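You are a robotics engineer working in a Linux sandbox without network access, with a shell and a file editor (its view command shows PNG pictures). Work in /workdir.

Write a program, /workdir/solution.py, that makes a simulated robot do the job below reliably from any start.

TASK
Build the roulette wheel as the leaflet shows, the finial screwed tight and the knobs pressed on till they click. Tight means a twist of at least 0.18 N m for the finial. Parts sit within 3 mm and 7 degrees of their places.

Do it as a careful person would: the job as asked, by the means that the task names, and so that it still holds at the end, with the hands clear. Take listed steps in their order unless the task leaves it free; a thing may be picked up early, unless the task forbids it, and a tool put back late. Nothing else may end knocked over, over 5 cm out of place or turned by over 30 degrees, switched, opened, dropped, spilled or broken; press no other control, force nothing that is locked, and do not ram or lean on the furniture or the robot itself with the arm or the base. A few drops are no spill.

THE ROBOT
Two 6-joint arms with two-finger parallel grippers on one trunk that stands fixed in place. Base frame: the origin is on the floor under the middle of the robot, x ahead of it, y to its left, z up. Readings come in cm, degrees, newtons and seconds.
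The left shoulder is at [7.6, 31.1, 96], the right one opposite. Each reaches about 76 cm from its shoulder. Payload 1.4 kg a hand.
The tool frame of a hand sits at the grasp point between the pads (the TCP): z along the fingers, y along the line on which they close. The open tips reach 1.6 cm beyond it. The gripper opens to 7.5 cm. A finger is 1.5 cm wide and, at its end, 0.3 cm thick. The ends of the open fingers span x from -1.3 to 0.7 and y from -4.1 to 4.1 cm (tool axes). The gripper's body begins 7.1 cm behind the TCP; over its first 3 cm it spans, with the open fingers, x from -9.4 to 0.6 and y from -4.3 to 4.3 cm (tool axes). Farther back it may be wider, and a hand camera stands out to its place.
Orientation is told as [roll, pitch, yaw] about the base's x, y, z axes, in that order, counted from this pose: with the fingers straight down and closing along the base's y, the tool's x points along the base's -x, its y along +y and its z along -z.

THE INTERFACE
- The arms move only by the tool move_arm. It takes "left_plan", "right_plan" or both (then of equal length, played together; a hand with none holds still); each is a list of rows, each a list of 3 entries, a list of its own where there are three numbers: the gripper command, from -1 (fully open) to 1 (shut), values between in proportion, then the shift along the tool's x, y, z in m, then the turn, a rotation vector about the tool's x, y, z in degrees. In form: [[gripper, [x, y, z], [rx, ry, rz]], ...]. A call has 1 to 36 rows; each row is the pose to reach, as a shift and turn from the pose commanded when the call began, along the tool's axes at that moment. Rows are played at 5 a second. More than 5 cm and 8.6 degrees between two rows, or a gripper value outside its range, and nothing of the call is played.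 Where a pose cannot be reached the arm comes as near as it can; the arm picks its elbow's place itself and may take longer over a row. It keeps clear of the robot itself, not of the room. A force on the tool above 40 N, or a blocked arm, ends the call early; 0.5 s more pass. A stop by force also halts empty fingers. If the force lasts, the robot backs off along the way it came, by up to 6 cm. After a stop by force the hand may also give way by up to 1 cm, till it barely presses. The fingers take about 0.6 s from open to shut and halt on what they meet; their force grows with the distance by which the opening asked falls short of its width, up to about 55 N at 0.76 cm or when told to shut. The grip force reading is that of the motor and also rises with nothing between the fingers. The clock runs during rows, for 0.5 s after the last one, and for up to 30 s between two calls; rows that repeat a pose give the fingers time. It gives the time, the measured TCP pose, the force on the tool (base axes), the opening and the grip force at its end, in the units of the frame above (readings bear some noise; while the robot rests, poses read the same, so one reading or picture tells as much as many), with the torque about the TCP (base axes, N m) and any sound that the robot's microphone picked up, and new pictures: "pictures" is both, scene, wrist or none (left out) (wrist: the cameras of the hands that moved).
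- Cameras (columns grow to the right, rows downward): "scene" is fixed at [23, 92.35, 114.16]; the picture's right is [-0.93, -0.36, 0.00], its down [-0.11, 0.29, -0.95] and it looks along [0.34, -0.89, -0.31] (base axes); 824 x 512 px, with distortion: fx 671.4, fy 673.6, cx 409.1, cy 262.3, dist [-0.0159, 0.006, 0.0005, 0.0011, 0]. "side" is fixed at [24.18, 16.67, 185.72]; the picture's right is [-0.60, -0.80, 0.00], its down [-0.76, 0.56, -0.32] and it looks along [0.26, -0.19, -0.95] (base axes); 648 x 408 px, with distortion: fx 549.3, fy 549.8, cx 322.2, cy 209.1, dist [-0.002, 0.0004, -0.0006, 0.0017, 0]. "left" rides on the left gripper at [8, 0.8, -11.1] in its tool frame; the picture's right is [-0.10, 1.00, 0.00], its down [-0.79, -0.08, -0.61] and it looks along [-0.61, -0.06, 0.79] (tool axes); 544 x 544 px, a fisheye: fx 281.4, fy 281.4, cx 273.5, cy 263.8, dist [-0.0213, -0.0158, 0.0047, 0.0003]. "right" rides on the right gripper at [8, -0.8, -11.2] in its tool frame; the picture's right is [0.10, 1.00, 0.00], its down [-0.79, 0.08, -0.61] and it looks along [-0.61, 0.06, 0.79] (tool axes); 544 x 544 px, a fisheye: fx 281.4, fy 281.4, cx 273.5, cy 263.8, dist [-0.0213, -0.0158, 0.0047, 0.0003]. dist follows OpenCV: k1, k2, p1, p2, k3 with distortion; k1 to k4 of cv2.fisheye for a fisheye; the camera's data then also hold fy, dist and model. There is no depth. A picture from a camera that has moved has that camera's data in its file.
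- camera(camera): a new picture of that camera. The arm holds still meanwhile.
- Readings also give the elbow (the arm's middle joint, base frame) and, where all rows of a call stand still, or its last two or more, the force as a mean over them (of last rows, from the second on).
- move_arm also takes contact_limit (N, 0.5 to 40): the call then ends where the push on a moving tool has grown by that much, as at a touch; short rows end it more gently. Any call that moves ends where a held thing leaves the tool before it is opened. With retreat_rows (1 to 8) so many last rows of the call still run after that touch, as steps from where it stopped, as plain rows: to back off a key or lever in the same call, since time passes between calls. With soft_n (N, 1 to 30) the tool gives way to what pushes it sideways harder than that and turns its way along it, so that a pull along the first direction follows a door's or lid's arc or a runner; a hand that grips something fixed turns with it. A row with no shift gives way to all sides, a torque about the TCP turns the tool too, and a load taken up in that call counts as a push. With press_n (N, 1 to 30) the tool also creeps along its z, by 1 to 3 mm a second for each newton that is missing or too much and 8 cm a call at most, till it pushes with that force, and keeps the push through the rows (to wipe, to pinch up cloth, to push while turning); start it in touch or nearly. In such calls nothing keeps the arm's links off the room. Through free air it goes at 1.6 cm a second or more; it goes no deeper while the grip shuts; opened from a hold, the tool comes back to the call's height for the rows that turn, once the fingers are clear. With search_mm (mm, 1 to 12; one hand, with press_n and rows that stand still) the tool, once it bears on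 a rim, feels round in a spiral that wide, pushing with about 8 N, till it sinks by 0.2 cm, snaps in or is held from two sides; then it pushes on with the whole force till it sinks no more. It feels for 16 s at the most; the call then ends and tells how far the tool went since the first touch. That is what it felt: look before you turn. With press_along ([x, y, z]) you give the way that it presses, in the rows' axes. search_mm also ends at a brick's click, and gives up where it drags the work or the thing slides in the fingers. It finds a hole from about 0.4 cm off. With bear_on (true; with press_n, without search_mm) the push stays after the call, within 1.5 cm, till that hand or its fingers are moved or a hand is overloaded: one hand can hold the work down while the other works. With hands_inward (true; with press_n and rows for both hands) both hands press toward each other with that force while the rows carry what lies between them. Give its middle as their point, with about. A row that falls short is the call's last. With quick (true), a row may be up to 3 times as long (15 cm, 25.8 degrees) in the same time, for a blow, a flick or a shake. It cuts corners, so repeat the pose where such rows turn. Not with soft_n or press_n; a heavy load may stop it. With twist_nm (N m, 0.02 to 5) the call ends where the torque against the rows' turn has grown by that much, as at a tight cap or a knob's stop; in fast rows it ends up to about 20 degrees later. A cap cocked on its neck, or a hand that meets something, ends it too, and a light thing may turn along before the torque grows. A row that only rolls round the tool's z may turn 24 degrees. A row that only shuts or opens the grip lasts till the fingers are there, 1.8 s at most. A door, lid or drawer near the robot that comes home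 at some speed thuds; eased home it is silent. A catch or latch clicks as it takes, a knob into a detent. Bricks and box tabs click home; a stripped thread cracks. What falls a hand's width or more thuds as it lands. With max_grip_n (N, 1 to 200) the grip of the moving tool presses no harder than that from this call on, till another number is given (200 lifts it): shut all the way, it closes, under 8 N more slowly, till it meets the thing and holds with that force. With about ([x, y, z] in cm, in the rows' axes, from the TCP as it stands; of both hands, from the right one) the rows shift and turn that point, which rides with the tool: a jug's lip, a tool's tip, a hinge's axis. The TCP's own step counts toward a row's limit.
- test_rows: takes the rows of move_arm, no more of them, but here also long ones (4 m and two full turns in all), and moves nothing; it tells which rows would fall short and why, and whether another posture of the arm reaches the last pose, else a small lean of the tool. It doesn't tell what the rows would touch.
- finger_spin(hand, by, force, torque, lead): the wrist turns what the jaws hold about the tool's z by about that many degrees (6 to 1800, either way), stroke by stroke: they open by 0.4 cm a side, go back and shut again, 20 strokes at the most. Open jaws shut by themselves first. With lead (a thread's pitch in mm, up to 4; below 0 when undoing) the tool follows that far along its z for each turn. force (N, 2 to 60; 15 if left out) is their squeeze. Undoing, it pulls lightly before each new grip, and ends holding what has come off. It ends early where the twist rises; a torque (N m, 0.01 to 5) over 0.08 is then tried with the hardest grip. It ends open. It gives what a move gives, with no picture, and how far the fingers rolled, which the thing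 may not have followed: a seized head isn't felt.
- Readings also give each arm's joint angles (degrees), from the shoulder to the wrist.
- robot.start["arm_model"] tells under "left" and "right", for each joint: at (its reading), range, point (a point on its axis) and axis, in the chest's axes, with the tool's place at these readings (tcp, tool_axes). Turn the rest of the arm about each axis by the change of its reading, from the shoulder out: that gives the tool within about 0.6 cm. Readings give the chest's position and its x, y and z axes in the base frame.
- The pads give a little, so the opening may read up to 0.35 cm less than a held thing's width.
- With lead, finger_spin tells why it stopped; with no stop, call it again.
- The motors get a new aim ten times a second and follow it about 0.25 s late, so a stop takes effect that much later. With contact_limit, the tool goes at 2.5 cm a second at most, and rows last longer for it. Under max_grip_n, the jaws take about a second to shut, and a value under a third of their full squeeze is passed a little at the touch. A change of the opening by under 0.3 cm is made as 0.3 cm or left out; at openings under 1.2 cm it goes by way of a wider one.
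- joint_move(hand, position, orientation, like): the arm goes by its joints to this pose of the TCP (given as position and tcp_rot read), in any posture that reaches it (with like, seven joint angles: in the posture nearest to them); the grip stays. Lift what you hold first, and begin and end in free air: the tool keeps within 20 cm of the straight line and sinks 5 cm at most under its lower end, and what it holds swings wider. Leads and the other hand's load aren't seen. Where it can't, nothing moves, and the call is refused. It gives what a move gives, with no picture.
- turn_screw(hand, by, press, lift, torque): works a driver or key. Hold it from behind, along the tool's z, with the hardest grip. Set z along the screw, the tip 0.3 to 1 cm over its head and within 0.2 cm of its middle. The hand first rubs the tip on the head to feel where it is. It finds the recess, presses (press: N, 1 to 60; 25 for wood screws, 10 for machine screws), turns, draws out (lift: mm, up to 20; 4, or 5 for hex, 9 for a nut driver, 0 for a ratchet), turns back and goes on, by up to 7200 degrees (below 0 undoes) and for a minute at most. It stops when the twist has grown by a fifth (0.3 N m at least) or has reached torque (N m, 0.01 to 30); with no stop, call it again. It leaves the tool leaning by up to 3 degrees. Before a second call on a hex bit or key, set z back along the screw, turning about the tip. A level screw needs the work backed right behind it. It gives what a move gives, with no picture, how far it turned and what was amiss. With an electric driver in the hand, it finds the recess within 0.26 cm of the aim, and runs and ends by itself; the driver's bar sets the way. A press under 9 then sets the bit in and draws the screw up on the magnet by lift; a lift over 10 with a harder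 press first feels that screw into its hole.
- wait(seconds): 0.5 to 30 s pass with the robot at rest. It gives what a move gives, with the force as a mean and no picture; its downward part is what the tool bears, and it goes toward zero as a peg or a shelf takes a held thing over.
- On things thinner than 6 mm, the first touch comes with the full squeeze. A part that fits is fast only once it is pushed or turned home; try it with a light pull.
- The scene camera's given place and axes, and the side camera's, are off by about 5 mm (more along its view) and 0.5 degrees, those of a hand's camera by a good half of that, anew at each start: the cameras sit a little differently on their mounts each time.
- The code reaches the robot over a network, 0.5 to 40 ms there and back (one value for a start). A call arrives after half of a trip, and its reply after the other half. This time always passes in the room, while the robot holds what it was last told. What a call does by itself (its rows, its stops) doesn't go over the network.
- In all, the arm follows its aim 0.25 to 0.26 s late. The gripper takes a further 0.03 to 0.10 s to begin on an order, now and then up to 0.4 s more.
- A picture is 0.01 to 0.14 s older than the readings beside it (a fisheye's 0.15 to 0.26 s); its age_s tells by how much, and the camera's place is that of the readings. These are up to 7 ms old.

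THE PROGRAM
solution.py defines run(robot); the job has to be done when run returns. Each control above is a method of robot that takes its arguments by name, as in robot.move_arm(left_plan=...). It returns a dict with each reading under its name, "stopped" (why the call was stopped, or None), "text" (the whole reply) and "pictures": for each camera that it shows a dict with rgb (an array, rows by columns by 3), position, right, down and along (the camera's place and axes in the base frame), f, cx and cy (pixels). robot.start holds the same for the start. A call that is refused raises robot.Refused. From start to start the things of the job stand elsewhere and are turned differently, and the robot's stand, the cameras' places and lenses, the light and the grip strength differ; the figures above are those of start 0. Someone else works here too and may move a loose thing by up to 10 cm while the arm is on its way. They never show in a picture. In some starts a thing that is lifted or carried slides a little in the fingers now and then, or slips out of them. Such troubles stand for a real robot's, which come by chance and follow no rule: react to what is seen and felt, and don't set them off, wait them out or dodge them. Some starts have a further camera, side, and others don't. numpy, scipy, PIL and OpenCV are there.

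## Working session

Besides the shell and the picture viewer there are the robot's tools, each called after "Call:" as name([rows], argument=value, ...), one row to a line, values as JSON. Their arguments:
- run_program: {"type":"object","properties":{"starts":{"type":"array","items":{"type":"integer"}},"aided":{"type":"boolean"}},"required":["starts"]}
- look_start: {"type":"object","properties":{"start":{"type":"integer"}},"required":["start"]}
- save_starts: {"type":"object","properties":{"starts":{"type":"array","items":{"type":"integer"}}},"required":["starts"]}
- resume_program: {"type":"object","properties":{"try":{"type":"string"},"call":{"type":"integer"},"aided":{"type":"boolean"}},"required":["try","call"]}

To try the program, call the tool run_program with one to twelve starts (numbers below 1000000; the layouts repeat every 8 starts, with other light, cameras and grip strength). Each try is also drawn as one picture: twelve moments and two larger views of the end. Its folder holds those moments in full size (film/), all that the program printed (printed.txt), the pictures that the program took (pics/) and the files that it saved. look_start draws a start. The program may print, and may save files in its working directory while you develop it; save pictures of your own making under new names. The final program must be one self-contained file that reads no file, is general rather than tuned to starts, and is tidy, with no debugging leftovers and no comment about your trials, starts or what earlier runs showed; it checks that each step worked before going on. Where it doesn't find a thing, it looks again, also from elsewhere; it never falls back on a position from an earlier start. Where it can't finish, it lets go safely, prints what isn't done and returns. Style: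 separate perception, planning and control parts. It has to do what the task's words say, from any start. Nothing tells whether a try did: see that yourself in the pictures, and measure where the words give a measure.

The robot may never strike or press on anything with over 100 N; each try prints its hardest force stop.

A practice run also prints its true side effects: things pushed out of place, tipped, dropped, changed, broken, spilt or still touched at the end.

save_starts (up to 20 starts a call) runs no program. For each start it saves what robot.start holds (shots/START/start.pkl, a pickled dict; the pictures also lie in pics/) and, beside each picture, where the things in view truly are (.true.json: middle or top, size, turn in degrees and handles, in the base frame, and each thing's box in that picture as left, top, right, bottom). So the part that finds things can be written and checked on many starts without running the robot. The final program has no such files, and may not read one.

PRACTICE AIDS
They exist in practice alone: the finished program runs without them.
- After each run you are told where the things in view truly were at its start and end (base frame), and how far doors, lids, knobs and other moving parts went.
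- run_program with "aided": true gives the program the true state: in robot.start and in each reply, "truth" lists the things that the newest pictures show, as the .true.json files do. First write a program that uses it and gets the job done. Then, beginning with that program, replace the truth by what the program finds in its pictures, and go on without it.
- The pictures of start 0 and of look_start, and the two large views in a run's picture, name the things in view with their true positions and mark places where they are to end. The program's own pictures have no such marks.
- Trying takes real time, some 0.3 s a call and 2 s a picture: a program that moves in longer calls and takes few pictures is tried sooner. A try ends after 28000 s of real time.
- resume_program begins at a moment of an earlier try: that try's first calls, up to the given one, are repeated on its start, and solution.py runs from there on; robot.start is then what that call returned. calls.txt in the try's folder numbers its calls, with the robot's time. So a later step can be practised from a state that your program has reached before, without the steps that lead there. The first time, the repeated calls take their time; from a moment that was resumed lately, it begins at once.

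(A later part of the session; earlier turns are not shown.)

```bash
cd /workdir; cat src/30_vision.py src/39_world.py src/55_views.py
```

```text
# ======================================================================================
# Perception
# ======================================================================================

NEAR_EDGE = 16.0


@dataclass
class Cloth:
    """The table top as one camera sees it."""
    hue: np.ndarray
    height: float


class View:
    """A picture of a hand's fisheye camera; pose is where that camera is believed to be."""

    ORIENTATIONS = 8

    def __init__(self, picture, pose):
        self.rgb, self.pose = picture["rgb"], pose
        self.focal = np.array([picture["f"], picture.get("fy", picture["f"])])
        self.centre = np.array([picture["cx"], picture["cy"]])
        self.lens = np.array(picture["dist"], float)
        self.hand, self.blockers, self.cloth = None, [], None

    @property
    def eye(self):
        return self.pose[:3, 3]

    def _bend(self, angle):
        square = np.minimum(angle * angle, 2.5)
        return 1 + square * (self.lens[0] + square * (self.lens[1] + square * (self.lens[2] + square * self.lens[3])))

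    def project(self, points):
        local = localise(self.pose, points)
        across = np.hypot(local[..., 0], local[..., 1]) + 1e-12
        angle = np.arctan2(across, local[..., 2])
        return local[..., :2] * (angle * self._bend(angle) / across)[..., None] * self.focal + self.centre

    def rays(self, pixels):
        offset = (np.asarray(pixels, float) - self.centre) / self.focal
        bent = np.linalg.norm(offset, axis=-1) + 1e-12
        angle = bent
        for _ in range(6):
            angle = bent / self._bend(angle)
        local = np.concatenate([offset * (np.sin(angle) / bent)[..., None], np.cos(angle)[..., None]], axis=-1)
        return local @ self.pose[:3, :3].T

    def on_level(self, pixels, height):
        rays = self.rays(pixels)
        return self.eye + rays * ((height - self.eye[2]) / np.minimum(rays[..., 2], -0.02))[..., None]

    def shows(self, points, blockers=()):
        """Which points lie in the picture, above the hand's body and behind no blocker."""
        pixels = self.project(points)
        offset = pixels - self.centre
        seen = (np.linalg.norm(offset, axis=1) < 1.02 * self.focal[0]) & (offset[:, 1] < 0.3 * self.focal[1])
        seen &= (pixels > 4).all(axis=1) & (pixels[:, 0] < self.rgb.shape[1] - 5)
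        for shape, pose, margin in itertools.chain(self.blockers, blockers):
            if seen.any():
                seen[seen] = ~shape.cuts(localise(pose, points[seen]), localise(pose, self.eye), margin)
        return seen

    @cached_property
    def tones(self):
        """Lightness, redness and yellowness, each relative to the brightness round about."""
        smooth = cv2.GaussianBlur(self.rgb.astype(np.float32), (0, 0), 0.6)
        mix = np.float32([[1 / 3, 1 / 3, 1 / 3], [1.5, -1.5, 0], [0.75, 0.75, -1.5]])
        return cv2.transform(smooth, mix), cv2.GaussianBlur(smooth.mean(axis=2), (0, 0), 3) + 12

    def structure(self, blur):
        """The squared slopes of the tones at each pixel: their sum, and two numbers that tell their direction."""
        tones, level = self.tones
        across, down = (cv2.Sobel(tones, cv2.CV_32F, *order, scale=1 / 8) / level[..., None]
                        for order in ((1, 0), (0, 1)))
        parts = across ** 2 + down ** 2, across ** 2 - down ** 2, 2 * across * down
        return cv2.GaussianBlur(np.dstack([part.sum(axis=2) for part in parts]), (0, 0), blur)

    @cached_property
    def edge_maps(self):
        """For each orientation, from 0 to 255, how surely an edge with that normal passes by each pixel."""
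        _, uneven, skew = cv2.split(self.structure(0.7))
        size = np.hypot(uneven, skew) + 1e-9
        strength = size / (size + 0.05 ** 2)
        strength *= np.sqrt(size / cv2.dilate(size, np.ones((5, 5), np.uint8)))
        angles = np.arange(self.ORIENTATIONS) * 2 * math.pi / self.ORIENTATIONS
        return np.array([np.uint8(255 * strength * np.maximum((uneven * math.cos(a) + skew * math.sin(a)) / size, 0) ** 3)
                         for a in angles])

    def hues(self):
        """Red and blue relative to green, and green itself, all as logarithms."""
        logs = np.log(cv2.GaussianBlur(self.rgb.astype(np.float32), (0, 0), 0.9) + 8)
        return cv2.transform(logs, np.float32([[1, -1, 0], [0, -1, 1], [0, 1, 0]]))

    @cached_property
    def oddness(self):
        """From 0 to 1, how unlike the table top round about each pixel is."""
        hues = self.hues()
        coarse = cv2.resize(hues, None, fx=0.25, fy=0.25, interpolation=cv2.INTER_AREA)
        ground = self.on_level(4 * np.dstack(np.meshgrid(*map(np.arange, coarse.shape[1::-1]))) + 1.5, self.cloth.height)
        plain = (ground[..., 0] > NEAR_EDGE) & (np.linalg.norm(ground - self.eye, axis=2) < 70)
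        plain[plain] = self.shows(ground[plain])
        usual = np.float32([*self.cloth.hue, 0])
        for _ in range(4):
            like = plain * np.exp(-np.square(coarse[..., :2] - usual[:2]).sum(axis=2) / 0.012) + 1e-12
            usual = (like[..., None] * coarse).sum(axis=(0, 1)) / like.sum()
            usual[:2] = np.clip(usual[:2], self.cloth.hue - 0.08, self.cloth.hue + 0.08)
        like = plain * np.exp(-np.square(coarse[..., :2] - usual[:2]).sum(axis=2) / 0.025)
        local = cv2.GaussianBlur(like[..., None] * coarse, (0, 0), 5) + 0.02 * usual
        local /= cv2.GaussianBlur(like, (0, 0), 5)[..., None] + 0.02
        local[..., :2] = np.clip(local[..., :2], usual[:2] - 0.07, usual[:2] + 0.07)
        change = hues - cv2.resize(local, hues.shape[1::-1])
        far = np.square(change[..., :2] / 0.13).sum(axis=2) + np.square(np.maximum(change[..., 2], 0) / 0.35)
        return np.float32(far ** 2 / (1 + far ** 2))

    def crossings(self, pixels, normals, steps, reach):
        """The offsets and strengths of the four strongest edges along each normal."""
        pace = 0.5 if reach < 6 else 1.0
        offsets = np.arange(-reach - 1, reach + 1.01, pace)
        line = pixels[:, None] + normals[:, None] * offsets[:, None]
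        sideways = 1.2 * normals[:, None, ::-1] * (-1, 1)
        tones, level = self.tones
        profile = sum(sample(tones, line + k * sideways) for k in (-1, 0, 1)) / 3
        slope = (profile[:, 2:] - profile[:, :-2]) / (2 * pace)
        strength = np.linalg.norm(slope, axis=2) * ((slope * steps[:, None]).sum(axis=2) >= 0)
        before, peak, after = strength[:, :-2], strength[:, 1:-1], strength[:, 2:]
        places = offsets[2:-2] + pace * 0.5 * (before - after) / np.minimum(before - 2 * peak + after, -1e-9)
        peak = peak * ((peak > before) & (peak >= after)) / sample(level, line[:, 2:-2])
        best = np.argsort(-peak, axis=1)[:, :4]
        return np.take_along_axis(places, best, 1), np.take_along_axis(peak, best, 1)


def sample(image, pixels, blend=cv2.INTER_CUBIC):
    pixels = pixels.astype(np.float32)
    return cv2.remap(image, pixels[..., 0], pixels[..., 1], blend, borderMode=cv2.BORDER_REPLICATE)


class Outline:
    """The edges of a shape at a pose as they would show in a view."""

    def __init__(self, view, shape, pose, blockers=()):
        spacing = 3.0 * length(view.eye - pose[:3, 3]) / view.focal[0]
        rows = shape.edges(localise(pose, view.eye), spacing)
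        points = carry(pose, rows[:, :3])
        seen = view.shows(points, blockers)
        self.share = seen.mean()
        self.view, self.pose, self.rows, self.points = view, pose, rows[seen], points[seen]
        self.pixels = view.project(self.points)
        tangents = unit(view.project(self.points + 0.01 * self.rows[:, 3:6] @ pose[:3, :3].T) - self.pixels)
        self.normals = tangents[:, ::-1] * (-1, 1)

    def __len__(self):
        return len(self.points)

    def slopes(self):
        """How each pixel moves with a nudge of the pose: an array of points x 2 x 6."""
        by_shift = np.stack([self.view.project(self.points + 1e-3 * axis) - self.pixels for axis in np.eye(3)], 2) * 1e3
        lever = (self.points - self.pose[:3, 3])[:, None]
        return np.concatenate([by_shift, np.cross(lever, by_shift)], axis=2)

    def best_shift(self, reach):
        """The shift in the picture at which the outline lies best on edges, and how well."""
        maps, count = self.view.edge_maps, View.ORIENTATIONS
        kinds = np.round(np.arctan2(self.normals[:, 1], self.normals[:, 0]) / math.pi * count).astype(int) % count
        total = np.zeros((2 * reach + 1,) * 2, np.float32)
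        for kind, (u, v) in zip(kinds, np.round(self.pixels).astype(int) - reach):
            patch = maps[kind, max(v, 0):v + len(total), max(u, 0):u + len(total)]
            top, left = max(-v, 0), max(-u, 0)
            total[top:top + patch.shape[0], left:left + patch.shape[1]] += patch
        total = cv2.GaussianBlur(total, (0, 0), 0.8) / (255 * len(self))
        offsets = np.arange(-reach, reach + 1)
        total *= 1 - 0.1 * (offsets ** 2 + offsets[:, None] ** 2) / reach ** 2
        v, u = np.unravel_index(total.argmax(), total.shape)
        return np.array([u - reach, v - reach], float), float(total[v, u])


@dataclass
class Match:
    """A shape fitted to a picture. score is the share of its visible edges that were found."""
    pose: np.ndarray
    score: float = 0.0
    share: float = 0.0
    information: np.ndarray = field(default_factory=lambda: np.zeros((6, 6)))
    outline: Outline = None
    weights: np.ndarray = None
    errors: np.ndarray = None


def search(view, shape, pose, doubt, blockers=(), yaws=(0.0,)):
    """Slides and turns the outline over the picture, as far as the doubt allows."""
    best = Match(pose)
    for yaw in yaws:
        outline = Outline(view, shape, nudged(pose, [0, 0, 0, 0, 0, yaw]), blockers)
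        if len(outline) < 8:
            continue
        slope = outline.slopes().mean(axis=0)[:, :3]
        blur = slope @ doubt[:3, :3] @ slope.T
        shift, score = outline.best_shift(int(np.clip(2.5 * math.sqrt(np.linalg.eigvalsh(blur)[1]), 3, 70)))
        if score > best.score:
            best = Match(shifted(outline.pose, doubt[:3, :3] @ slope.T @ np.linalg.solve(blur, shift)), score)
    return best


def refine(view, shape, pose, doubt, blockers=(), expected=None, reaches=(5, 3, 2)):
    """Draws the outline onto the nearest edges; the doubt is about the expected pose."""
    expected = pose if expected is None else expected
    prior = np.linalg.inv(doubt)
    for reach in reaches:
        outline = Outline(view, shape, pose, blockers)
        if len(outline) < 8:
            return Match(pose)
        slopes = np.einsum("nk,nkj->nj", outline.normals, outline.slopes())
        offsets, strengths = view.crossings(outline.pixels, outline.normals, outline.rows[:, 6:], reach)
        trust = strengths ** 2.5 / (strengths ** 2 + 0.05 ** 2) / np.sqrt(strengths.max(axis=1, keepdims=True) + 1e-9)
        pull, step = prior @ step_between(pose, expected), np.zeros(6)
        for width in np.geomspace(0.5 * reach, max(0.6, 0.2 * reach), 8):
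            errors = offsets - (slopes @ step)[:, None]
            weights = trust * np.exp(-0.5 * (errors / width) ** 2)
            weights /= weights.sum(axis=1, keepdims=True) + 0.15
            weighted = slopes.T * (0.6 / width ** 2)
            information = (weighted * weights.sum(axis=1)) @ slopes
            step = np.linalg.solve(information + prior, weighted @ (weights * offsets).sum(axis=1) + pull)
        pose = nudged(pose, step)
    found = weights.sum(axis=1)
    errors = (weights * offsets).sum(axis=1) / (found + 1e-9)
    return Match(pose, float(found.mean() / 0.87), outline.share, information, outline, found, errors)


def locate(view, shape, expected, doubt, blockers=(), yaws=(0.0,)):
    rough = search(view, shape, expected, doubt, blockers, yaws)
    return refine(view, shape, rough.pose, doubt, blockers, expected) if rough.score else rough
# ---- what is known, and keeping track of it ------------------------------------------

class Missing(Trouble):
    """A thing is not where it was believed to be."""

    def __init__(self, thing, how="is not where it was"):
        super().__init__(f"the {thing.kind.name} {how}")
        self.thing = thing


class World:
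    """The table and the things on it. The wheel is the bowl with all that has been fitted to it."""

    def __init__(self):
        self.height, self.table = -np.inf, None
        self.bowl, self.things = None, []
        self.finial_tight = False
        self.failed_poses = []

    @property
    def wheel(self):
        return [thing for thing in self.things if thing.root is self.bowl]

    def fitted(self, kind):
        return [thing for thing in self.wheel if thing.kind is kind]

    def loose(self, kind):
        return [thing for thing in self.things if thing.kind is kind and thing.root is not self.bowl]

    def still_to_fit(self):
        return [kind for kind in LEAFLET_ORDER for _ in range(len(kind.seats) - len(self.fitted(kind)))]

    def is_filled(self, kind, seat):
        return any(apart(seat, thing.place) < 1 for thing in self.fitted(kind))

    def open_seats(self, kind):
        return [Thing(kind, seat, self.fitted(kind.base)[0]) for seat in kind.seats if not self.is_filled(kind, seat)]

    def empty_holes(self):
        """The holes of the tray that have no deflector."""
        return [Thing(A_DEFLECTOR, hole, tray) for tray in self.loose(A_TRAY) for hole in TRAY_HOLES
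                if all(part.on is not tray or apart(part.place, hole) > 1 for part in self.loose(A_DEFLECTOR))]

    def homes(self, kind):
        return self.open_seats(kind) + (self.empty_holes() if kind is A_DEFLECTOR else [])

    def filled(self, kind):
        """The numbers of the seats that have got a part of a kind."""
        return tuple(k for k, seat in enumerate(kind.seats) if self.is_filled(kind, seat))

    def blockers(self, thing):
        """The shapes that may hide a thing."""
        near = [other for other in self.things if other is not thing
                and length(other.point - thing.point) < other.kind.shape.extent + thing.kind.shape.extent + 8]
        if thing is self.bowl:
            near = [other for other in near if other.kind is not A_DEFLECTOR]
        return [(other.kind.shape, other.pose, -0.05 if other is thing.on else 0.03) for other in near]

    def take_stock(self, shots):
        """Maps the table anew and lists what stands on it beside the wheel."""
        if len(shots) < 3:
            raise Trouble("the table cannot be looked over")
        wheel, wanted, views = self.wheel, self.still_to_fit(), [shot.view() for shot in shots]
        self.table = TableMap(views, self.height, wheel)
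        found = find_things(self.table, views, wheel, wanted)
        trays = [thing for thing in found if thing.kind is A_TRAY]
        holes = [part.place for part in self.loose(A_DEFLECTOR) if part.on] if self.loose(A_TRAY) else TRAY_HOLES
        for old, new in zip(self.loose(A_TRAY), trays):
            new.place = upright(new.point, yaw_of(old.pose) + wrapped(yaw_of(new.pose) - yaw_of(old.pose), math.pi))
        self.things = wheel + found + [Thing(A_DEFLECTOR, hole, tray) for tray in trays for hole in holes
                                       if A_DEFLECTOR in wanted]
        note("stock", [(thing.kind.name[:3], *thing.point[:2].round(1).tolist()) for thing in found])


class Tracker:
    """The pose of a thing, made surer by every view in which it is found."""

    DRIFT = spread(0.03, 0.03, 0.1 * DEG, 0.1 * DEG)

    def __init__(self, world, thing, doubt, pose=None):
        self.world, self.thing, self.doubt = world, thing, doubt
        self.pose = thing.pose if pose is None else pose
        self.sightings = 0

    def match(self, view, blockers, yaws):
        if self.thing is self.world.bowl:
            return fit_bowl(view, self.world.filled(A_DEFLECTOR), self.pose, self.doubt, blockers)
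        return locate(view, self.thing.kind.shape, self.pose, self.doubt, blockers, yaws)

    def update(self, view, yaws=(0.0,), quiet=False):
        """Gives False if the thing should show in the view and does not; a faint match only bears out earlier ones."""
        blockers, self.doubt = self.world.blockers(self.thing), self.doubt + self.DRIFT
        if Outline(view, self.thing.kind.shape, self.pose, blockers).share < 0.15:
            note("hidden", self.thing.kind.name, quiet=quiet)
            return True
        match = self.match(view, blockers, yaws)
        note("see", self.thing.kind.name, match.score, match.share, step_between(self.pose, match.pose) / np.repeat([1, DEG], 3), quiet=quiet)
        if match.score < 0.7:
            faint = match.score > 0.52 or match.share < 0.3 or behind_plate(view.eye, self.pose[:3, 3])
            return faint and self.sightings > 0
        self.pose, self.doubt = match.pose, np.linalg.inv(np.linalg.inv(self.doubt) + match.information)
        self.sightings += 1
        return True


@dataclass
class Grip:
    """A part in a hand, gripped across some width. taken is its place in the hand at first, pose as last seen."""
    kind: Kind
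    width: float
    taken: np.ndarray
    pose: np.ndarray
    home: Thing
    setbacks: int = 0

    def update(self, view):
        """Looks for the part between the fingers, where it may have slid; gives False if it is not to be seen there."""
        expected, axes, shape = view.hand @ self.taken, view.hand[:3, :3], self.kind.shape
        if Outline(view, shape, expected).share < 0.15:
            return True
        firm = locate(view, shape, expected, spread_in(axes, [0.1, 0.1, 0.1, 1 * DEG, 2 * DEG, 1 * DEG]))
        note("held", firm.score, firm.share, step_between(self.taken, inverse(view.hand) @ firm.pose) / np.repeat([1, DEG], 3))
        doubt = spread_in(axes, [0.25, 0.05, 0.25, 1 * DEG, 5 * DEG, 1 * DEG]) + spread(0, 0.3, 0, 0)
        starts = [nudged(expected, np.r_[0, 0, 0, turn * DEG * axes[:, 1]]) for turn in (0, -10, 10)]
        slid = [locate(view, shape, start, doubt) for start in starts if firm.score < 0.8]
        match = max([firm] + [match for match, odds in zip(slid, (0.12, 0.16, 0.16)) if match.score > firm.score + odds],
                    key=lambda match: match.score)
        if match.score < 0.6:
            return False
        self.pose = inverse(view.hand) @ match.pose
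        if match is not firm or length(match.pose[:3, 3] - expected[:3, 3]) > 0.2:
            note("SLID", match.score, match.share, step_between(self.taken, self.pose) / np.repeat([1, DEG], 3))
            self.taken = self.pose
        return True
# ---- where to look from ----------------------------------------------------------------

def polar_pose(base, swing, reach, height, yaw=0.0, lean=0.0):
    """A hand pose by its bearing and distance from an arm's base; yaw counts from that bearing."""
    return frame(base + reach * direction(swing) + height * UP, hand_axes(swing + yaw, lean))


def parking_pose(base, lean):
    return polar_pose(base, np.sign(base[1]) * 40 * DEG, 27 + max(0, 30 * lean), 3, 0, lean)


def survey_poses(base, attempt):
    """High poses from which one hand's camera sees its half of the table; other ones at each attempt."""
    inward, aside = -np.sign(base[1]), (0, 12, -12)[attempt % 3]
    return [polar_pose(base, inward * (swing + aside) * DEG, reach, height, inward * (yaw - 2 * aside) * DEG, lean * DEG)
            for swing, reach, height, yaw, lean in
            ((-40, 32, 2, 0, 3), (-5, 42, 4, 0, 15), (0, 25, 0, 0, 0), (38, 42, 2, -10, 12), (48, 32, 0, -45, 0))]


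def calibration_poses(space, bowl, count):
    """Postures, as unlike each other as can be, from which the camera sees much of the bowl."""
    base, random = space.model.base, np.random.default_rng(0)
    ring = carry(bowl, [slot[:3, 3] for slot in SLOTS])
    far = length((bowl[:3, 3] - base)[:2])
    view, found = View(space.model.lens, None), []
    for _ in range(1500):
        pose = polar_pose(base, heading(bowl[:3, 3] - base) + random.uniform(-0.8, 0.8), random.uniform(20, min(far + 6, 60)),
                          bowl[2, 3] - base[2] + random.uniform(16, 25), random.uniform(-1.2, 1.2), random.uniform(-0.2, 0.8))
        view.pose, view.blockers = pose @ space.model.mount, [(fingers(OPEN), pose, 0), PLATE_IN_SIGHT]
        distance = length(view.eye - bowl[:3, 3])
        if distance < 46 and view.eye[2] - bowl[2, 3] > 0.55 * distance and view.shows(ring).sum() >= 6:
            if space.room(pose, OPEN, reserve=8 * DEG) > 2.5:
                found.append((distance, pose))
    found = [pose for _, pose in sorted(found, key=lambda item: item[0])[:max(20, len(found) // 2)]]
    joints = np.array([space.model.joints(pose) for pose in found]).reshape(-1, 6) * (1, 1.5, 1.5, 1, 1.3, 0.6)
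    chosen = [0] if found else []
    while 0 < len(chosen) < min(count, len(found)):
        chosen.append(np.linalg.norm(joints[:, None] - joints[chosen], axis=2).min(axis=1).argmax())
    return sorted((found[k] for k in chosen), key=hand_yaw)


def overhead_poses(space, centre):
    """Poses from which the camera looks down, as steeply as can be, on a point and on six more round it."""
    model, view, found = space.model, View(space.model.lens, None), []
    for target in [centre] + [centre + 10 * direction(k * 60 * DEG) for k in range(6)]:
        swing, far = heading(target - model.base), length((target - model.base)[:2])
        poses = [polar_pose(model.base, swing, far - short, space.table + height - model.base[2], yaw * DEG, lean * DEG)
                 for short, height, yaw, lean in itertools.product(range(-6, 25, 3), (10, 14), (0, -50, 50), (0, 15, 30))]
        for pose in sorted(poses, key=lambda pose: length((model.eye(pose) - target) * (1, 1, 0.3)) + abs(pose[0, 1])):
            view.pose, view.blockers = pose @ model.mount, [(fingers(OPEN), pose, 1.0)]
            if view.shows(target[None])[0] and space.room(pose, OPEN, reserve=4 * DEG) > 1.5:
                found += [pose] * all(apart(pose, other) > 3 for other in found)
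                break
    return found


def close_poses(space, thing, count):
    """Poses from which the camera sees a thing from nearby, from unlike directions."""
    random, view, found = np.random.default_rng(0), View(space.model.lens, None), []
    corners = carry(thing.pose, thing.kind.shape.corners)
    for _ in range(1500):
        yaw = heading(thing.point - space.model.base) + random.uniform(-1.9, 1.9)
        place = thing.point + random.uniform((-7, -7, 3), (7, 7, 8)) + thing.kind.height * UP
        pose = frame(place, hand_axes(yaw, random.uniform(-0.4, 0.9)))
        view.pose, view.blockers = pose @ space.model.mount, [(fingers(OPEN), pose, 0.5), PLATE_IN_SIGHT]
        if len(found) < 60 and space.joints(pose, 4 * DEG) is not None and view.shows(corners).mean() > 0.95:
            if space.room(pose, OPEN) > 1.2 and not behind_plate(view.eye, thing.point - AHEAD):
                found.append((view.eye - thing.point, pose))
    found = sorted(found, key=lambda item: length(item[0]))[:30]
    sights, chosen = unit(np.array([sight for sight, _ in found]).reshape(-1, 3)), [0] if found else []
    while 0 < len(chosen) < min(count, len(found)):
        chosen.append(np.linalg.norm(sights[:, None] - sights[chosen], axis=2).min(axis=1).argmax())
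    return [found[k][1] for k in chosen]
```

```bash
cd /workdir; cat src/50_space.py src/52_grasps.py
```

```text
# ======================================================================================
# Planning
# ======================================================================================

def arc_between(model, start, end):
    """Poses from start to end round an arm's base; a load that is upright at both ends stays so."""
    base = model.base

    def polar(pose):
        out = pose[:3, 3] - base
        swing = heading(out - pose[:3, :3] @ HAND_OFFSET)
        yaw = swing + wrapped(hand_yaw(pose) - swing)
        return np.array([heading(out), length(out[:2]), out[2], yaw]), rot_z(-yaw) @ pose[:3, :3]

    (first, first_axes), (last, last_axes) = polar(start), polar(end)
    tipping, change = rotation_vector(last_axes @ first_axes.T), last - first
    travel = length([change[0] * max(first[1], last[1]), change[1], change[2]])
    count = 1 + int(max(travel / 1.5, math.hypot(change[3], length(tipping)) / (6 * DEG)))
    poses = []
    for part in np.arange(1, count + 1) / count:
        swing, out, up, yaw = first + part * change
        poses.append(frame(base + out * direction(swing) + up * UP, rot_z(yaw) @ rotation(part * tipping) @ first_axes))
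    return poses


def sweep_between(model, start, end):
    """Poses from start to end with all joints turning evenly."""
    first, last = model.joints(start), model.joints(end)
    if first is None or last is None:
        return line_between(start, end)
    count = 1 + int(np.abs((last - first) / (2, 2, 2, 3, 3, 6)).max() / DEG)
    return [model.hand(joints) for joints in np.linspace(first, last, count + 1)[1:-1]] + [end]


def line_between(start, end, pace=1.0, turn=5 * DEG):
    step = step_between(start, end)
    count = 1 + int(max(length(step[:3]) / pace, length(step[3:]) / turn))
    return [nudged(start, step * k / count) for k in range(1, count)] + [end]


def spiral(centre, first, last):
    """Level poses that go twice round a centre, from one radius to another, and come back to it."""
    radii = np.r_[first / 2, np.linspace(first, last, 26), last / 2, 0, 0]
    return [shifted(centre, radius * direction(k * 28 * DEG)) for k, radius in enumerate(radii)]


def body_balls(model, joints, gap):
    hand = hand_balls(round(gap, 1))
    return np.vstack([np.c_[carry(model.hand(joints), hand[:, :3]), hand[:, 3]], arm_balls(model.base, joints)])


def ball_gap(first, second):
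    return (np.linalg.norm(first[:, None, :3] - second[:, :3], axis=2) - first[:, 3:] - second[:, 3]).min()


class Space:
    """What one arm has to keep clear of: the table, the things, the robot and, on a route, the other arm.

    It may come close to the things that go with the one that it works on, and touch those in without.
    """

    def __init__(self, world, arm, working_on=None, without=(), floor=0.0, margin=0.5):
        self.arm, self.model = arm, arm.model
        self.table = min(world.height, working_on.root.underside) if working_on else world.height
        self.floor = self.table + floor
        self.obstacles = [(thing.kind.shape, thing.pose, -0.08 if working_on and thing.root is working_on.root else margin)
                          for thing in world.things if thing not in without]
        self.other_arm, self.other_shoulder = None, upper_arm_balls(arm.other.model.base, np.zeros(6))

    def joints(self, pose, reserve=0.0):
        """The joint angles for a pose, if they keep a reserve from their limits."""
        joints = self.model.joints(pose)
        if joints is None or (joints < JOINT_LOW + reserve * np.array([1, 1, 3, 1, 1, 1])).any():
            return None
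        return joints if (joints <= JOINT_HIGH - reserve).all() else None

    def rooms(self, pose, gap, grip=None, reserve=0.0):
        """The clearances, with the hand at a pose, from things, from the robot and from the floor that it keeps to."""
        joints = self.joints(pose, reserve)
        if joints is None:
            return np.full(3, -np.inf)
        balls = body_balls(self.model, joints, gap)
        load = carry(pose @ grip.pose, grip.kind.shape.corners) if grip else np.zeros((0, 3))
        centres, radii = np.vstack([balls[:, :3], load]), np.r_[balls[:, 3], np.zeros(len(load))]
        lowest = (centres[:, 2] - radii).min()
        least = min(3.0, lowest - self.table)
        for shape, place, margin in self.obstacles:
            if length(place[:3, 3] - pose[:3, 3]) < shape.extent + 22:
                local = localise(place, centres)
                near = np.linalg.norm(local, axis=1) - radii < shape.extent + least + margin
                if near.any():
                    least = min(least, (shape.distance(local[near]) - radii[near]).min() - margin)
        if self.other_arm is not None:
            least = min(least, ball_gap(balls[balls[:, 3] > 0.3], self.other_arm) - 1)
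        robot = min((PLATE.distance(centres) - radii).min(), plate_gap(tool_pose(self.model.base, joints)) - 0.5)
        if pose[0, 3] < 36:
            shoulders = np.vstack([upper_arm_balls(self.model.base, joints), self.other_shoulder])
            robot = min(robot, ball_gap(balls[:len(hand_balls(OPEN))], shoulders))
        return np.array([least, robot, lowest - self.floor])

    def room(self, pose, gap, grip=None, reserve=0.0):
        return self.rooms(pose, gap, grip, reserve).min()

    def highest(self, pose, rise):
        """A pose raised by as much of a rise as the joints allow, kept off the plate and within the arm's stretch."""
        inward = direction(heading(self.model.base - pose[:3, 3]))
        for height in np.arange(rise, 0.5, -0.25):
            for shift in [*np.outer(np.arange(0, 1.2 * height, 0.2), AHEAD), 0.3 * height * inward]:
                moved = shifted(pose, height * UP + shift)
                joints = self.joints(moved, 1.5 * DEG)
                if joints is not None and plate_gap(tool_pose(self.model.base, joints)) > 0.5 + 0.1 * height:
                    return moved
        return raised(pose, min(rise, 0.5))

    def roomiest(self, pose, gap, grip):
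        """The pose, one short step from a given one, that has the most room and play in the joints."""
        steps = itertools.product((-2.5, 0, 2.5), (-2.5, 0, 2.5), (0, 2), *[(-5 * DEG, 0, 5 * DEG)] * 2, [0])
        return max((nudged(pose, np.array(step)) for step in steps),
                   key=lambda near: sum(np.clip(self.room(near, gap, grip, play * DEG), -9, 3) for play in (0, 3, 6)))

    def route(self, start, end, gap, grip=None):
        """A way that rises, swings over and comes down, high enough to pass over small things."""
        other = self.arm.other
        self.other_arm = body_balls(other.model, other.joints, other.gap)
        reserve = 0.0 if self.joints(start) is not None else -3 * DEG
        ends = [(start, np.nan_to_num(self.rooms(start, gap, grip, reserve), neginf=0)), (end, self.rooms(end, gap, grip))]
        if (ends[1][1] < (-0.6, -0.2, -np.inf)).any():
            raise Trouble("a place cannot be got at")

        def free(path, wanted):
            """Near an end that is itself tight, a way may be about as tight."""
            return all((self.rooms(pose, gap, grip, reserve) >= np.min(
                [[wanted] * 3] + [rooms - 0.25 + 0.25 * apart(pose, tight) for tight, rooms in ends], axis=0)).all()
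                for pose in path[::-1])

        def high(pose):
            return (pose @ grip.pose)[2, 3] > self.floor + 4.4 if grip else pose[2, 3] > self.floor + 8.5

        for wanted, any_height in ((1.5, apart(start, end) < 4), (1.5, True), (0.8, True), (0.3, True)):
            ups, downs = ([next((path for path in self.climbs(pose, rise)
                                 if (any_height or high(path[-1])) and free(path[1:], wanted)), None)
                           for rise in (0, 2, 4, 7, 11, 16)] for pose in (start, end))
            pairs = [(up, down) for up in ups for down in downs if up and down]
            pairs.sort(key=lambda pair: pair[0][-1][2, 3] + pair[1][-1][2, 3])
            for between, (up, down) in itertools.product((arc_between, sweep_between), pairs):
                over = between(self.model, up[-1], down[-1])
                if free(over[::5], wanted) and free(over, wanted):
                    return up[1:] + over + down[-2::-1]
        raise Trouble("there is no free way for the arm")

    def climbs(self, pose, rise):
        """Ways up from a pose: straight, or drawing in or leaning out where the wrist has no more play."""
        if not rise:
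            yield [pose]
            return
        out, first = direction(heading(pose[:3, 3] - self.model.base)), self.highest(pose, min(rise, 2))
        for shift, lean in ((0 * out, 0), (-3 * out, 0), (3 * out, 0), (3 * AHEAD, 0), (0 * out, 10), (-6 * out, 10), (0 * out, 22)):
            top = nudged(pose, np.r_[rise * UP + shift, lean * DEG * np.cross(out, UP)])
            yield [pose] + line_between(pose, first) + line_between(first, top)
# ---- how to hold a part, and by which arm ----------------------------------------------

LEANS = np.array([10, 5, 15, 0, 20, 25, -5, 30, -10, 35, -15, 40, -20, 45, -25, 50, -30, 55]) * DEG
STEEP_LEANS = np.array([60, 65, 70, 74, 77, 80]) * DEG
FALLEN_LEANS = np.array([53, 50, 56, 40, 70, 85, 100, 120, 135, -45, -60, -75, -90, -105, -120]) * DEG
FAIR_COST, KNOB_PUSH = 6.0, 20.0
ALIKE = np.repeat([1.5, 14 * DEG], 3)


def grasp_pose(kind, place, yaw, lean):
    """The hand round a part that stands upright at a place."""
    along = 0.3 * np.clip(lean / (30 * DEG), -1, 1)
    axes = hand_axes(yaw, lean)
    height = kind.tip_height + (FINGER_FRONT - abs(along)) * abs(math.sin(lean))
    return frame(place[:3, 3] + height * UP - axes @ (along, 0, FINGER_TIP), axes)


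def lean_cost(lean):
    return (abs(lean - 10 * DEG) / (20 * DEG)) ** 1.5


@dataclass(eq=False)
class Hold:
    """The pose of a hand in the axes of a part that it grips across some width."""
    pose: np.ndarray
    width: float

    @property
    def opening(self):
        return self.width + 1.4

    def turned(self, angle):
        return Hold(upright((0, 0, 0), angle) @ self.pose, self.width)


@lru_cache(maxsize=None)
def usual_holds(kind):
    """Holds round an upright part; a rotor that is far off is taken from the side, high on its spindle."""
    poses = [grasp_pose(kind, np.eye(4), 0, lean) for lean in LEANS]
    poses += [grasp_pose(kind, frame(2.3 * UP), 0, lean) for lean in STEEP_LEANS if kind is A_ROTOR]
    return [Hold(pose, kind.width) for pose in poses]


@lru_cache(maxsize=None)
def fallen_holds(kind):
    """Holds round the waist of a part that lies on its side; a deflector may also be taken by its ends."""
    ways = [(0, kind.width)] + [(90 * DEG, np.ptp(DEFLECTOR.corners[:, 0]))] * (kind is A_DEFLECTOR)
    holds = []
    for (yaw, width), lean in itertools.product(ways, FALLEN_LEANS):
        depth = np.clip((kind.width / 2 - 0.12 - FINGER_FRONT * abs(math.cos(lean))) / abs(math.sin(lean)), 0.1, 0.5)
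        axes = hand_axes(yaw, lean)
        holds.append(Hold(frame(kind.waist * UP + (depth - FINGER_TIP) * axes[:, 2], axes), width))
    return holds


@dataclass
class Grasp:
    """How an arm holds a part at one place."""
    arm: "Arm"
    thing: Thing
    hold: Hold
    cost: float = np.inf

    @property
    def pose(self):
        return self.thing.pose @ self.hold.pose


class Reach:
    """One arm's best grasp with each hold, at a part that is to be taken or a place that is to get one."""

    def __init__(self, world, arm, thing, margin=0.5, gone=None):
        self.arm, self.thing, self.kind, self.known = arm, thing, thing.kind, {}
        self.space = Space(world, arm, thing, without=[thing, gone], margin=margin)
        self.present, self.failed_poses = thing in world.things, world.failed_poses
        self.seat = not self.present and thing.root is world.bowl

    def __getitem__(self, hold):
        if hold not in self.known:
            grasps = [Grasp(self.arm, self.thing, hold.turned(turn)) for turn in self.turns(hold)]
            for grasp in grasps:
                grasp.cost = self.posture_cost(grasp.pose)
            grasps = sorted((grasp for grasp in grasps if grasp.cost < np.inf), key=lambda grasp: grasp.cost)
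            self.known[hold] = next(filter(self.is_clear, grasps), Grasp(self.arm, self.thing, hold))
        return self.known[hold]

    def turns(self, hold):
        """By how much a hold may be turned about the part's axis."""
        thing = self.thing
        if self.kind is A_DEFLECTOR and (self.present or thing.on or thing.fallen):
            return 0, math.pi
        if thing.fallen and tilt_of(thing.pose) < 170 * DEG:
            yaws = heading(thing.pose[2, :3]) + np.array([0, math.pi])
        elif self.kind is A_CROSS and self.present:
            yaws = np.arange(45, 360, 90) * DEG
        else:
            yaws = heading(localise(thing.pose, 2 * thing.point - self.arm.model.base)) + np.arange(-120, 121, 15) * DEG
        return yaws - hand_yaw(hold.pose)

    def best(self, count=1):
        """The cheapest grasps at an upright part."""
        grasps = []
        for hold in usual_holds(self.kind):
            if len(grasps) < count or lean_cost(hand_lean(hold.pose)) < grasps[count - 1].cost:
                grasps = sorted(grasps + [self[hold]], key=lambda grasp: grasp.cost)
        return [grasp for grasp in grasps[:count] if grasp.cost < np.inf]

    def posture_cost(self, pose):
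        model, point = self.arm.model, self.thing.point
        flattest = -0.4 if self.kind is not A_ROTOR else -0.6 if self.seat else -0.05
        joints = self.space.joints(pose, 3 * DEG) if abs(pose[2, 1]) < 0.4 and pose[2, 2] < flattest else None
        if joints is None:
            return np.inf
        play = np.minimum(joints - JOINT_LOW, JOINT_HIGH - joints) / np.array([10, 10, 35, 8, 15, 15]) / DEG
        cost = lean_cost(hand_lean(pose)) + 0.3 * joints[5] ** 2 + 2 * np.square(np.maximum(0, 1 - play)).sum()
        cost += (max(0, -joints[2] - 30 * DEG) / (20 * DEG)) ** 2
        cost += 3 * behind_plate(model.eye(raised(pose, 3)), point)
        cost += 1.5 * max(0, 1.8 - plate_gap(tool_pose(model.base, joints)))
        cost += 3 * sum(length(step_between(pose, failed) / ALIKE) < 1 for failed in self.failed_poses)
        if self.seat and self.kind is A_KNOB:
            strength = model.strength(pose, point)
            cost += max(0, 28 - strength) / 4 if strength > KNOB_PUSH else np.inf
        return cost

    def is_clear(self, grasp):
        pose, opening = grasp.pose, grasp.hold.opening
        if self.space.room(pose, opening) < 0:
            return False
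        above = raised(pose, self.kind.entry + 1) if self.seat else self.space.highest(pose, 2)
        _, aside, _ = localise(pose, above[:3, 3])
        return (above[2, 3] > pose[2, 3] + 1.3 and abs(aside) < 0.35 + 2 * abs(pose[2, 1])
                and self.space.room(above, opening, reserve=2 * DEG) >= 0)


@dataclass
class Carry:
    take: Grasp = None
    put: Grasp = None
    cost: float = np.inf


def cheapest(options, default=Carry()):
    return min((option for option in options if option.cost < np.inf), key=lambda option: option.cost, default=default)


def direct_carry(source, target, holds):
    best = Carry()
    for hold in holds:
        least = 0 if source.thing.fallen else 2 * lean_cost(hand_lean(hold.pose))
        if least < best.cost and source[hold].cost < best.cost:
            best = cheapest([best, Carry(source[hold], target[hold], source[hold].cost + target[hold].cost)])
    return best


def bare_places(world, part, arms, near, count, room_wanted=5.0):
    """Places on the bare table where a part can stand for a while, well within the reach of some arms."""
    table, kind, radius = world.table, part.kind, part.kind.shape.corners[:, :2].max() + 1.5
    bare = table.top & (table.bare | table.under(BOWL, world.bowl.pose, 2) | table.under(kind.shape, part.pose, 3))
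    free = cv2.distanceTransform(bare.astype(np.uint8), cv2.DIST_L2, 3) * table.PACE
    points = table.points[::8, ::8][free[::8, ::8] > radius]
    room = np.min([thing.kind.shape.distance(localise(thing.pose, points + 0.5 * UP))
                   for thing in world.things if thing is not part], axis=0)
    room = np.minimum(room, points[:, 0] - 20) - radius
    points, room = points[room > 0.5], room[room > 0.5]
    costs = sum(np.square(np.linalg.norm(points - arm.model.base, axis=1) - 47) for arm in arms) / 40
    costs += np.linalg.norm(points - near, axis=1) / 20 + np.maximum(0, room_wanted - room)
    chosen = []
    for point in points[np.argsort(costs)]:
        if len(chosen) < count and all(length(point - other) > 5 for other in chosen):
            chosen.append(point)
    return [Thing(kind, upright(point)) for point in chosen]


def staged_carry(world, source, target):
    """The first leg of a carry by way of the table, where the part is gripped anew or changes hands."""
    takes, arms, best = source.best(4), (source.arm, target.arm), Carry()
    for place in bare_places(world, source.thing, arms, target.thing.point, 5):
        there, again = (Reach(world, arm, place, gone=source.thing) for arm in arms)
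        first = cheapest(Carry(take, there[take.hold], take.cost + 0.3 * there[take.hold].cost) for take in takes)
        onward = direct_carry(target, again, usual_holds(source.kind)).cost if first.take else np.inf
        best = cheapest([best, Carry(first.take, first.put, first.cost + onward + 2.5)])
    return best


def plan_carry(world, arms, kind, margin):
    """How to bring a loose, upright part of a kind to a seat, or at least nearer to one."""
    sources = [Reach(world, arm, part, margin) for arm in arms for part in world.loose(kind) if not part.fallen]
    targets = [Reach(world, arm, seat, margin) for arm in arms for seat in world.open_seats(kind)]
    sources, targets = ([reach for reach in group if reach.best()] for group in (sources, targets))
    each = [cheapest(direct_carry(source, target, usual_holds(kind)) for source in sources if source.arm is target.arm)
            for target in targets]
    fair = [item for item in each if item.cost < FAIR_COST]
    if fair:
        return max(fair, key=lambda item: item.put.cost) if kind is A_DEFLECTOR else cheapest(fair)
    if not sources or not targets or any(source.thing.on for source in sources):
        return cheapest(each)
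    source, target = (min(group, key=lambda reach: reach.best()[0].cost) for group in (sources, targets))
    return cheapest(each + [staged_carry(world, source, target)])


def plan_righting(world, arms, part):
    """How to stand a fallen part up in the tray or on the table, or else lay it down where that can be done."""
    kind, in_two = part.kind, []
    holds = fallen_holds(kind) if tilt_of(part.pose) > 40 * DEG else usual_holds(kind)
    sources = [Reach(world, arm, part, -0.05) for arm in arms]
    sources = [source for source in sources if any(source[hold].cost < np.inf for hold in holds)]
    holes = [(source, Reach(world, source.arm, hole, 0.2)) for source in sources for hole in world.empty_holes()
             if kind is A_DEFLECTOR]
    pairs = [(source, Reach(world, source.arm, place, gone=part)) for source in sources
             for place in bare_places(world, part, [source.arm], part.point, 8, 9.0)]
    for group in (holes, pairs):
        at_once = cheapest(direct_carry(source, standing, holds) for source, standing in group)
        if at_once.cost < 3 * FAIR_COST:
            return at_once
    for (source, standing), fall, yaw in itertools.product(pairs, kind.falls[:1], np.arange(0, 360, 30) * DEG):
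        lying = Reach(world, source.arm, Thing(kind, kind.resting(standing.thing.point, rot_z(yaw) @ fall)), gone=part)
        second = direct_carry(lying, standing, fallen_holds(kind))
        if second.cost < 3 * FAIR_COST:
            first = direct_carry(source, lying, holds)
            in_two.append(Carry(first.take, first.put, first.cost + 2 * second.cost))
    return cheapest(in_two, at_once)


def plan_put(world, arm, places):
    """Where an arm can put the part that it holds: the best of some places, or None."""
    hold = Hold(inverse(arm.grip.pose), arm.grip.width)
    return cheapest((Reach(world, arm, place, 0.2)[hold] for place in places), None)
```

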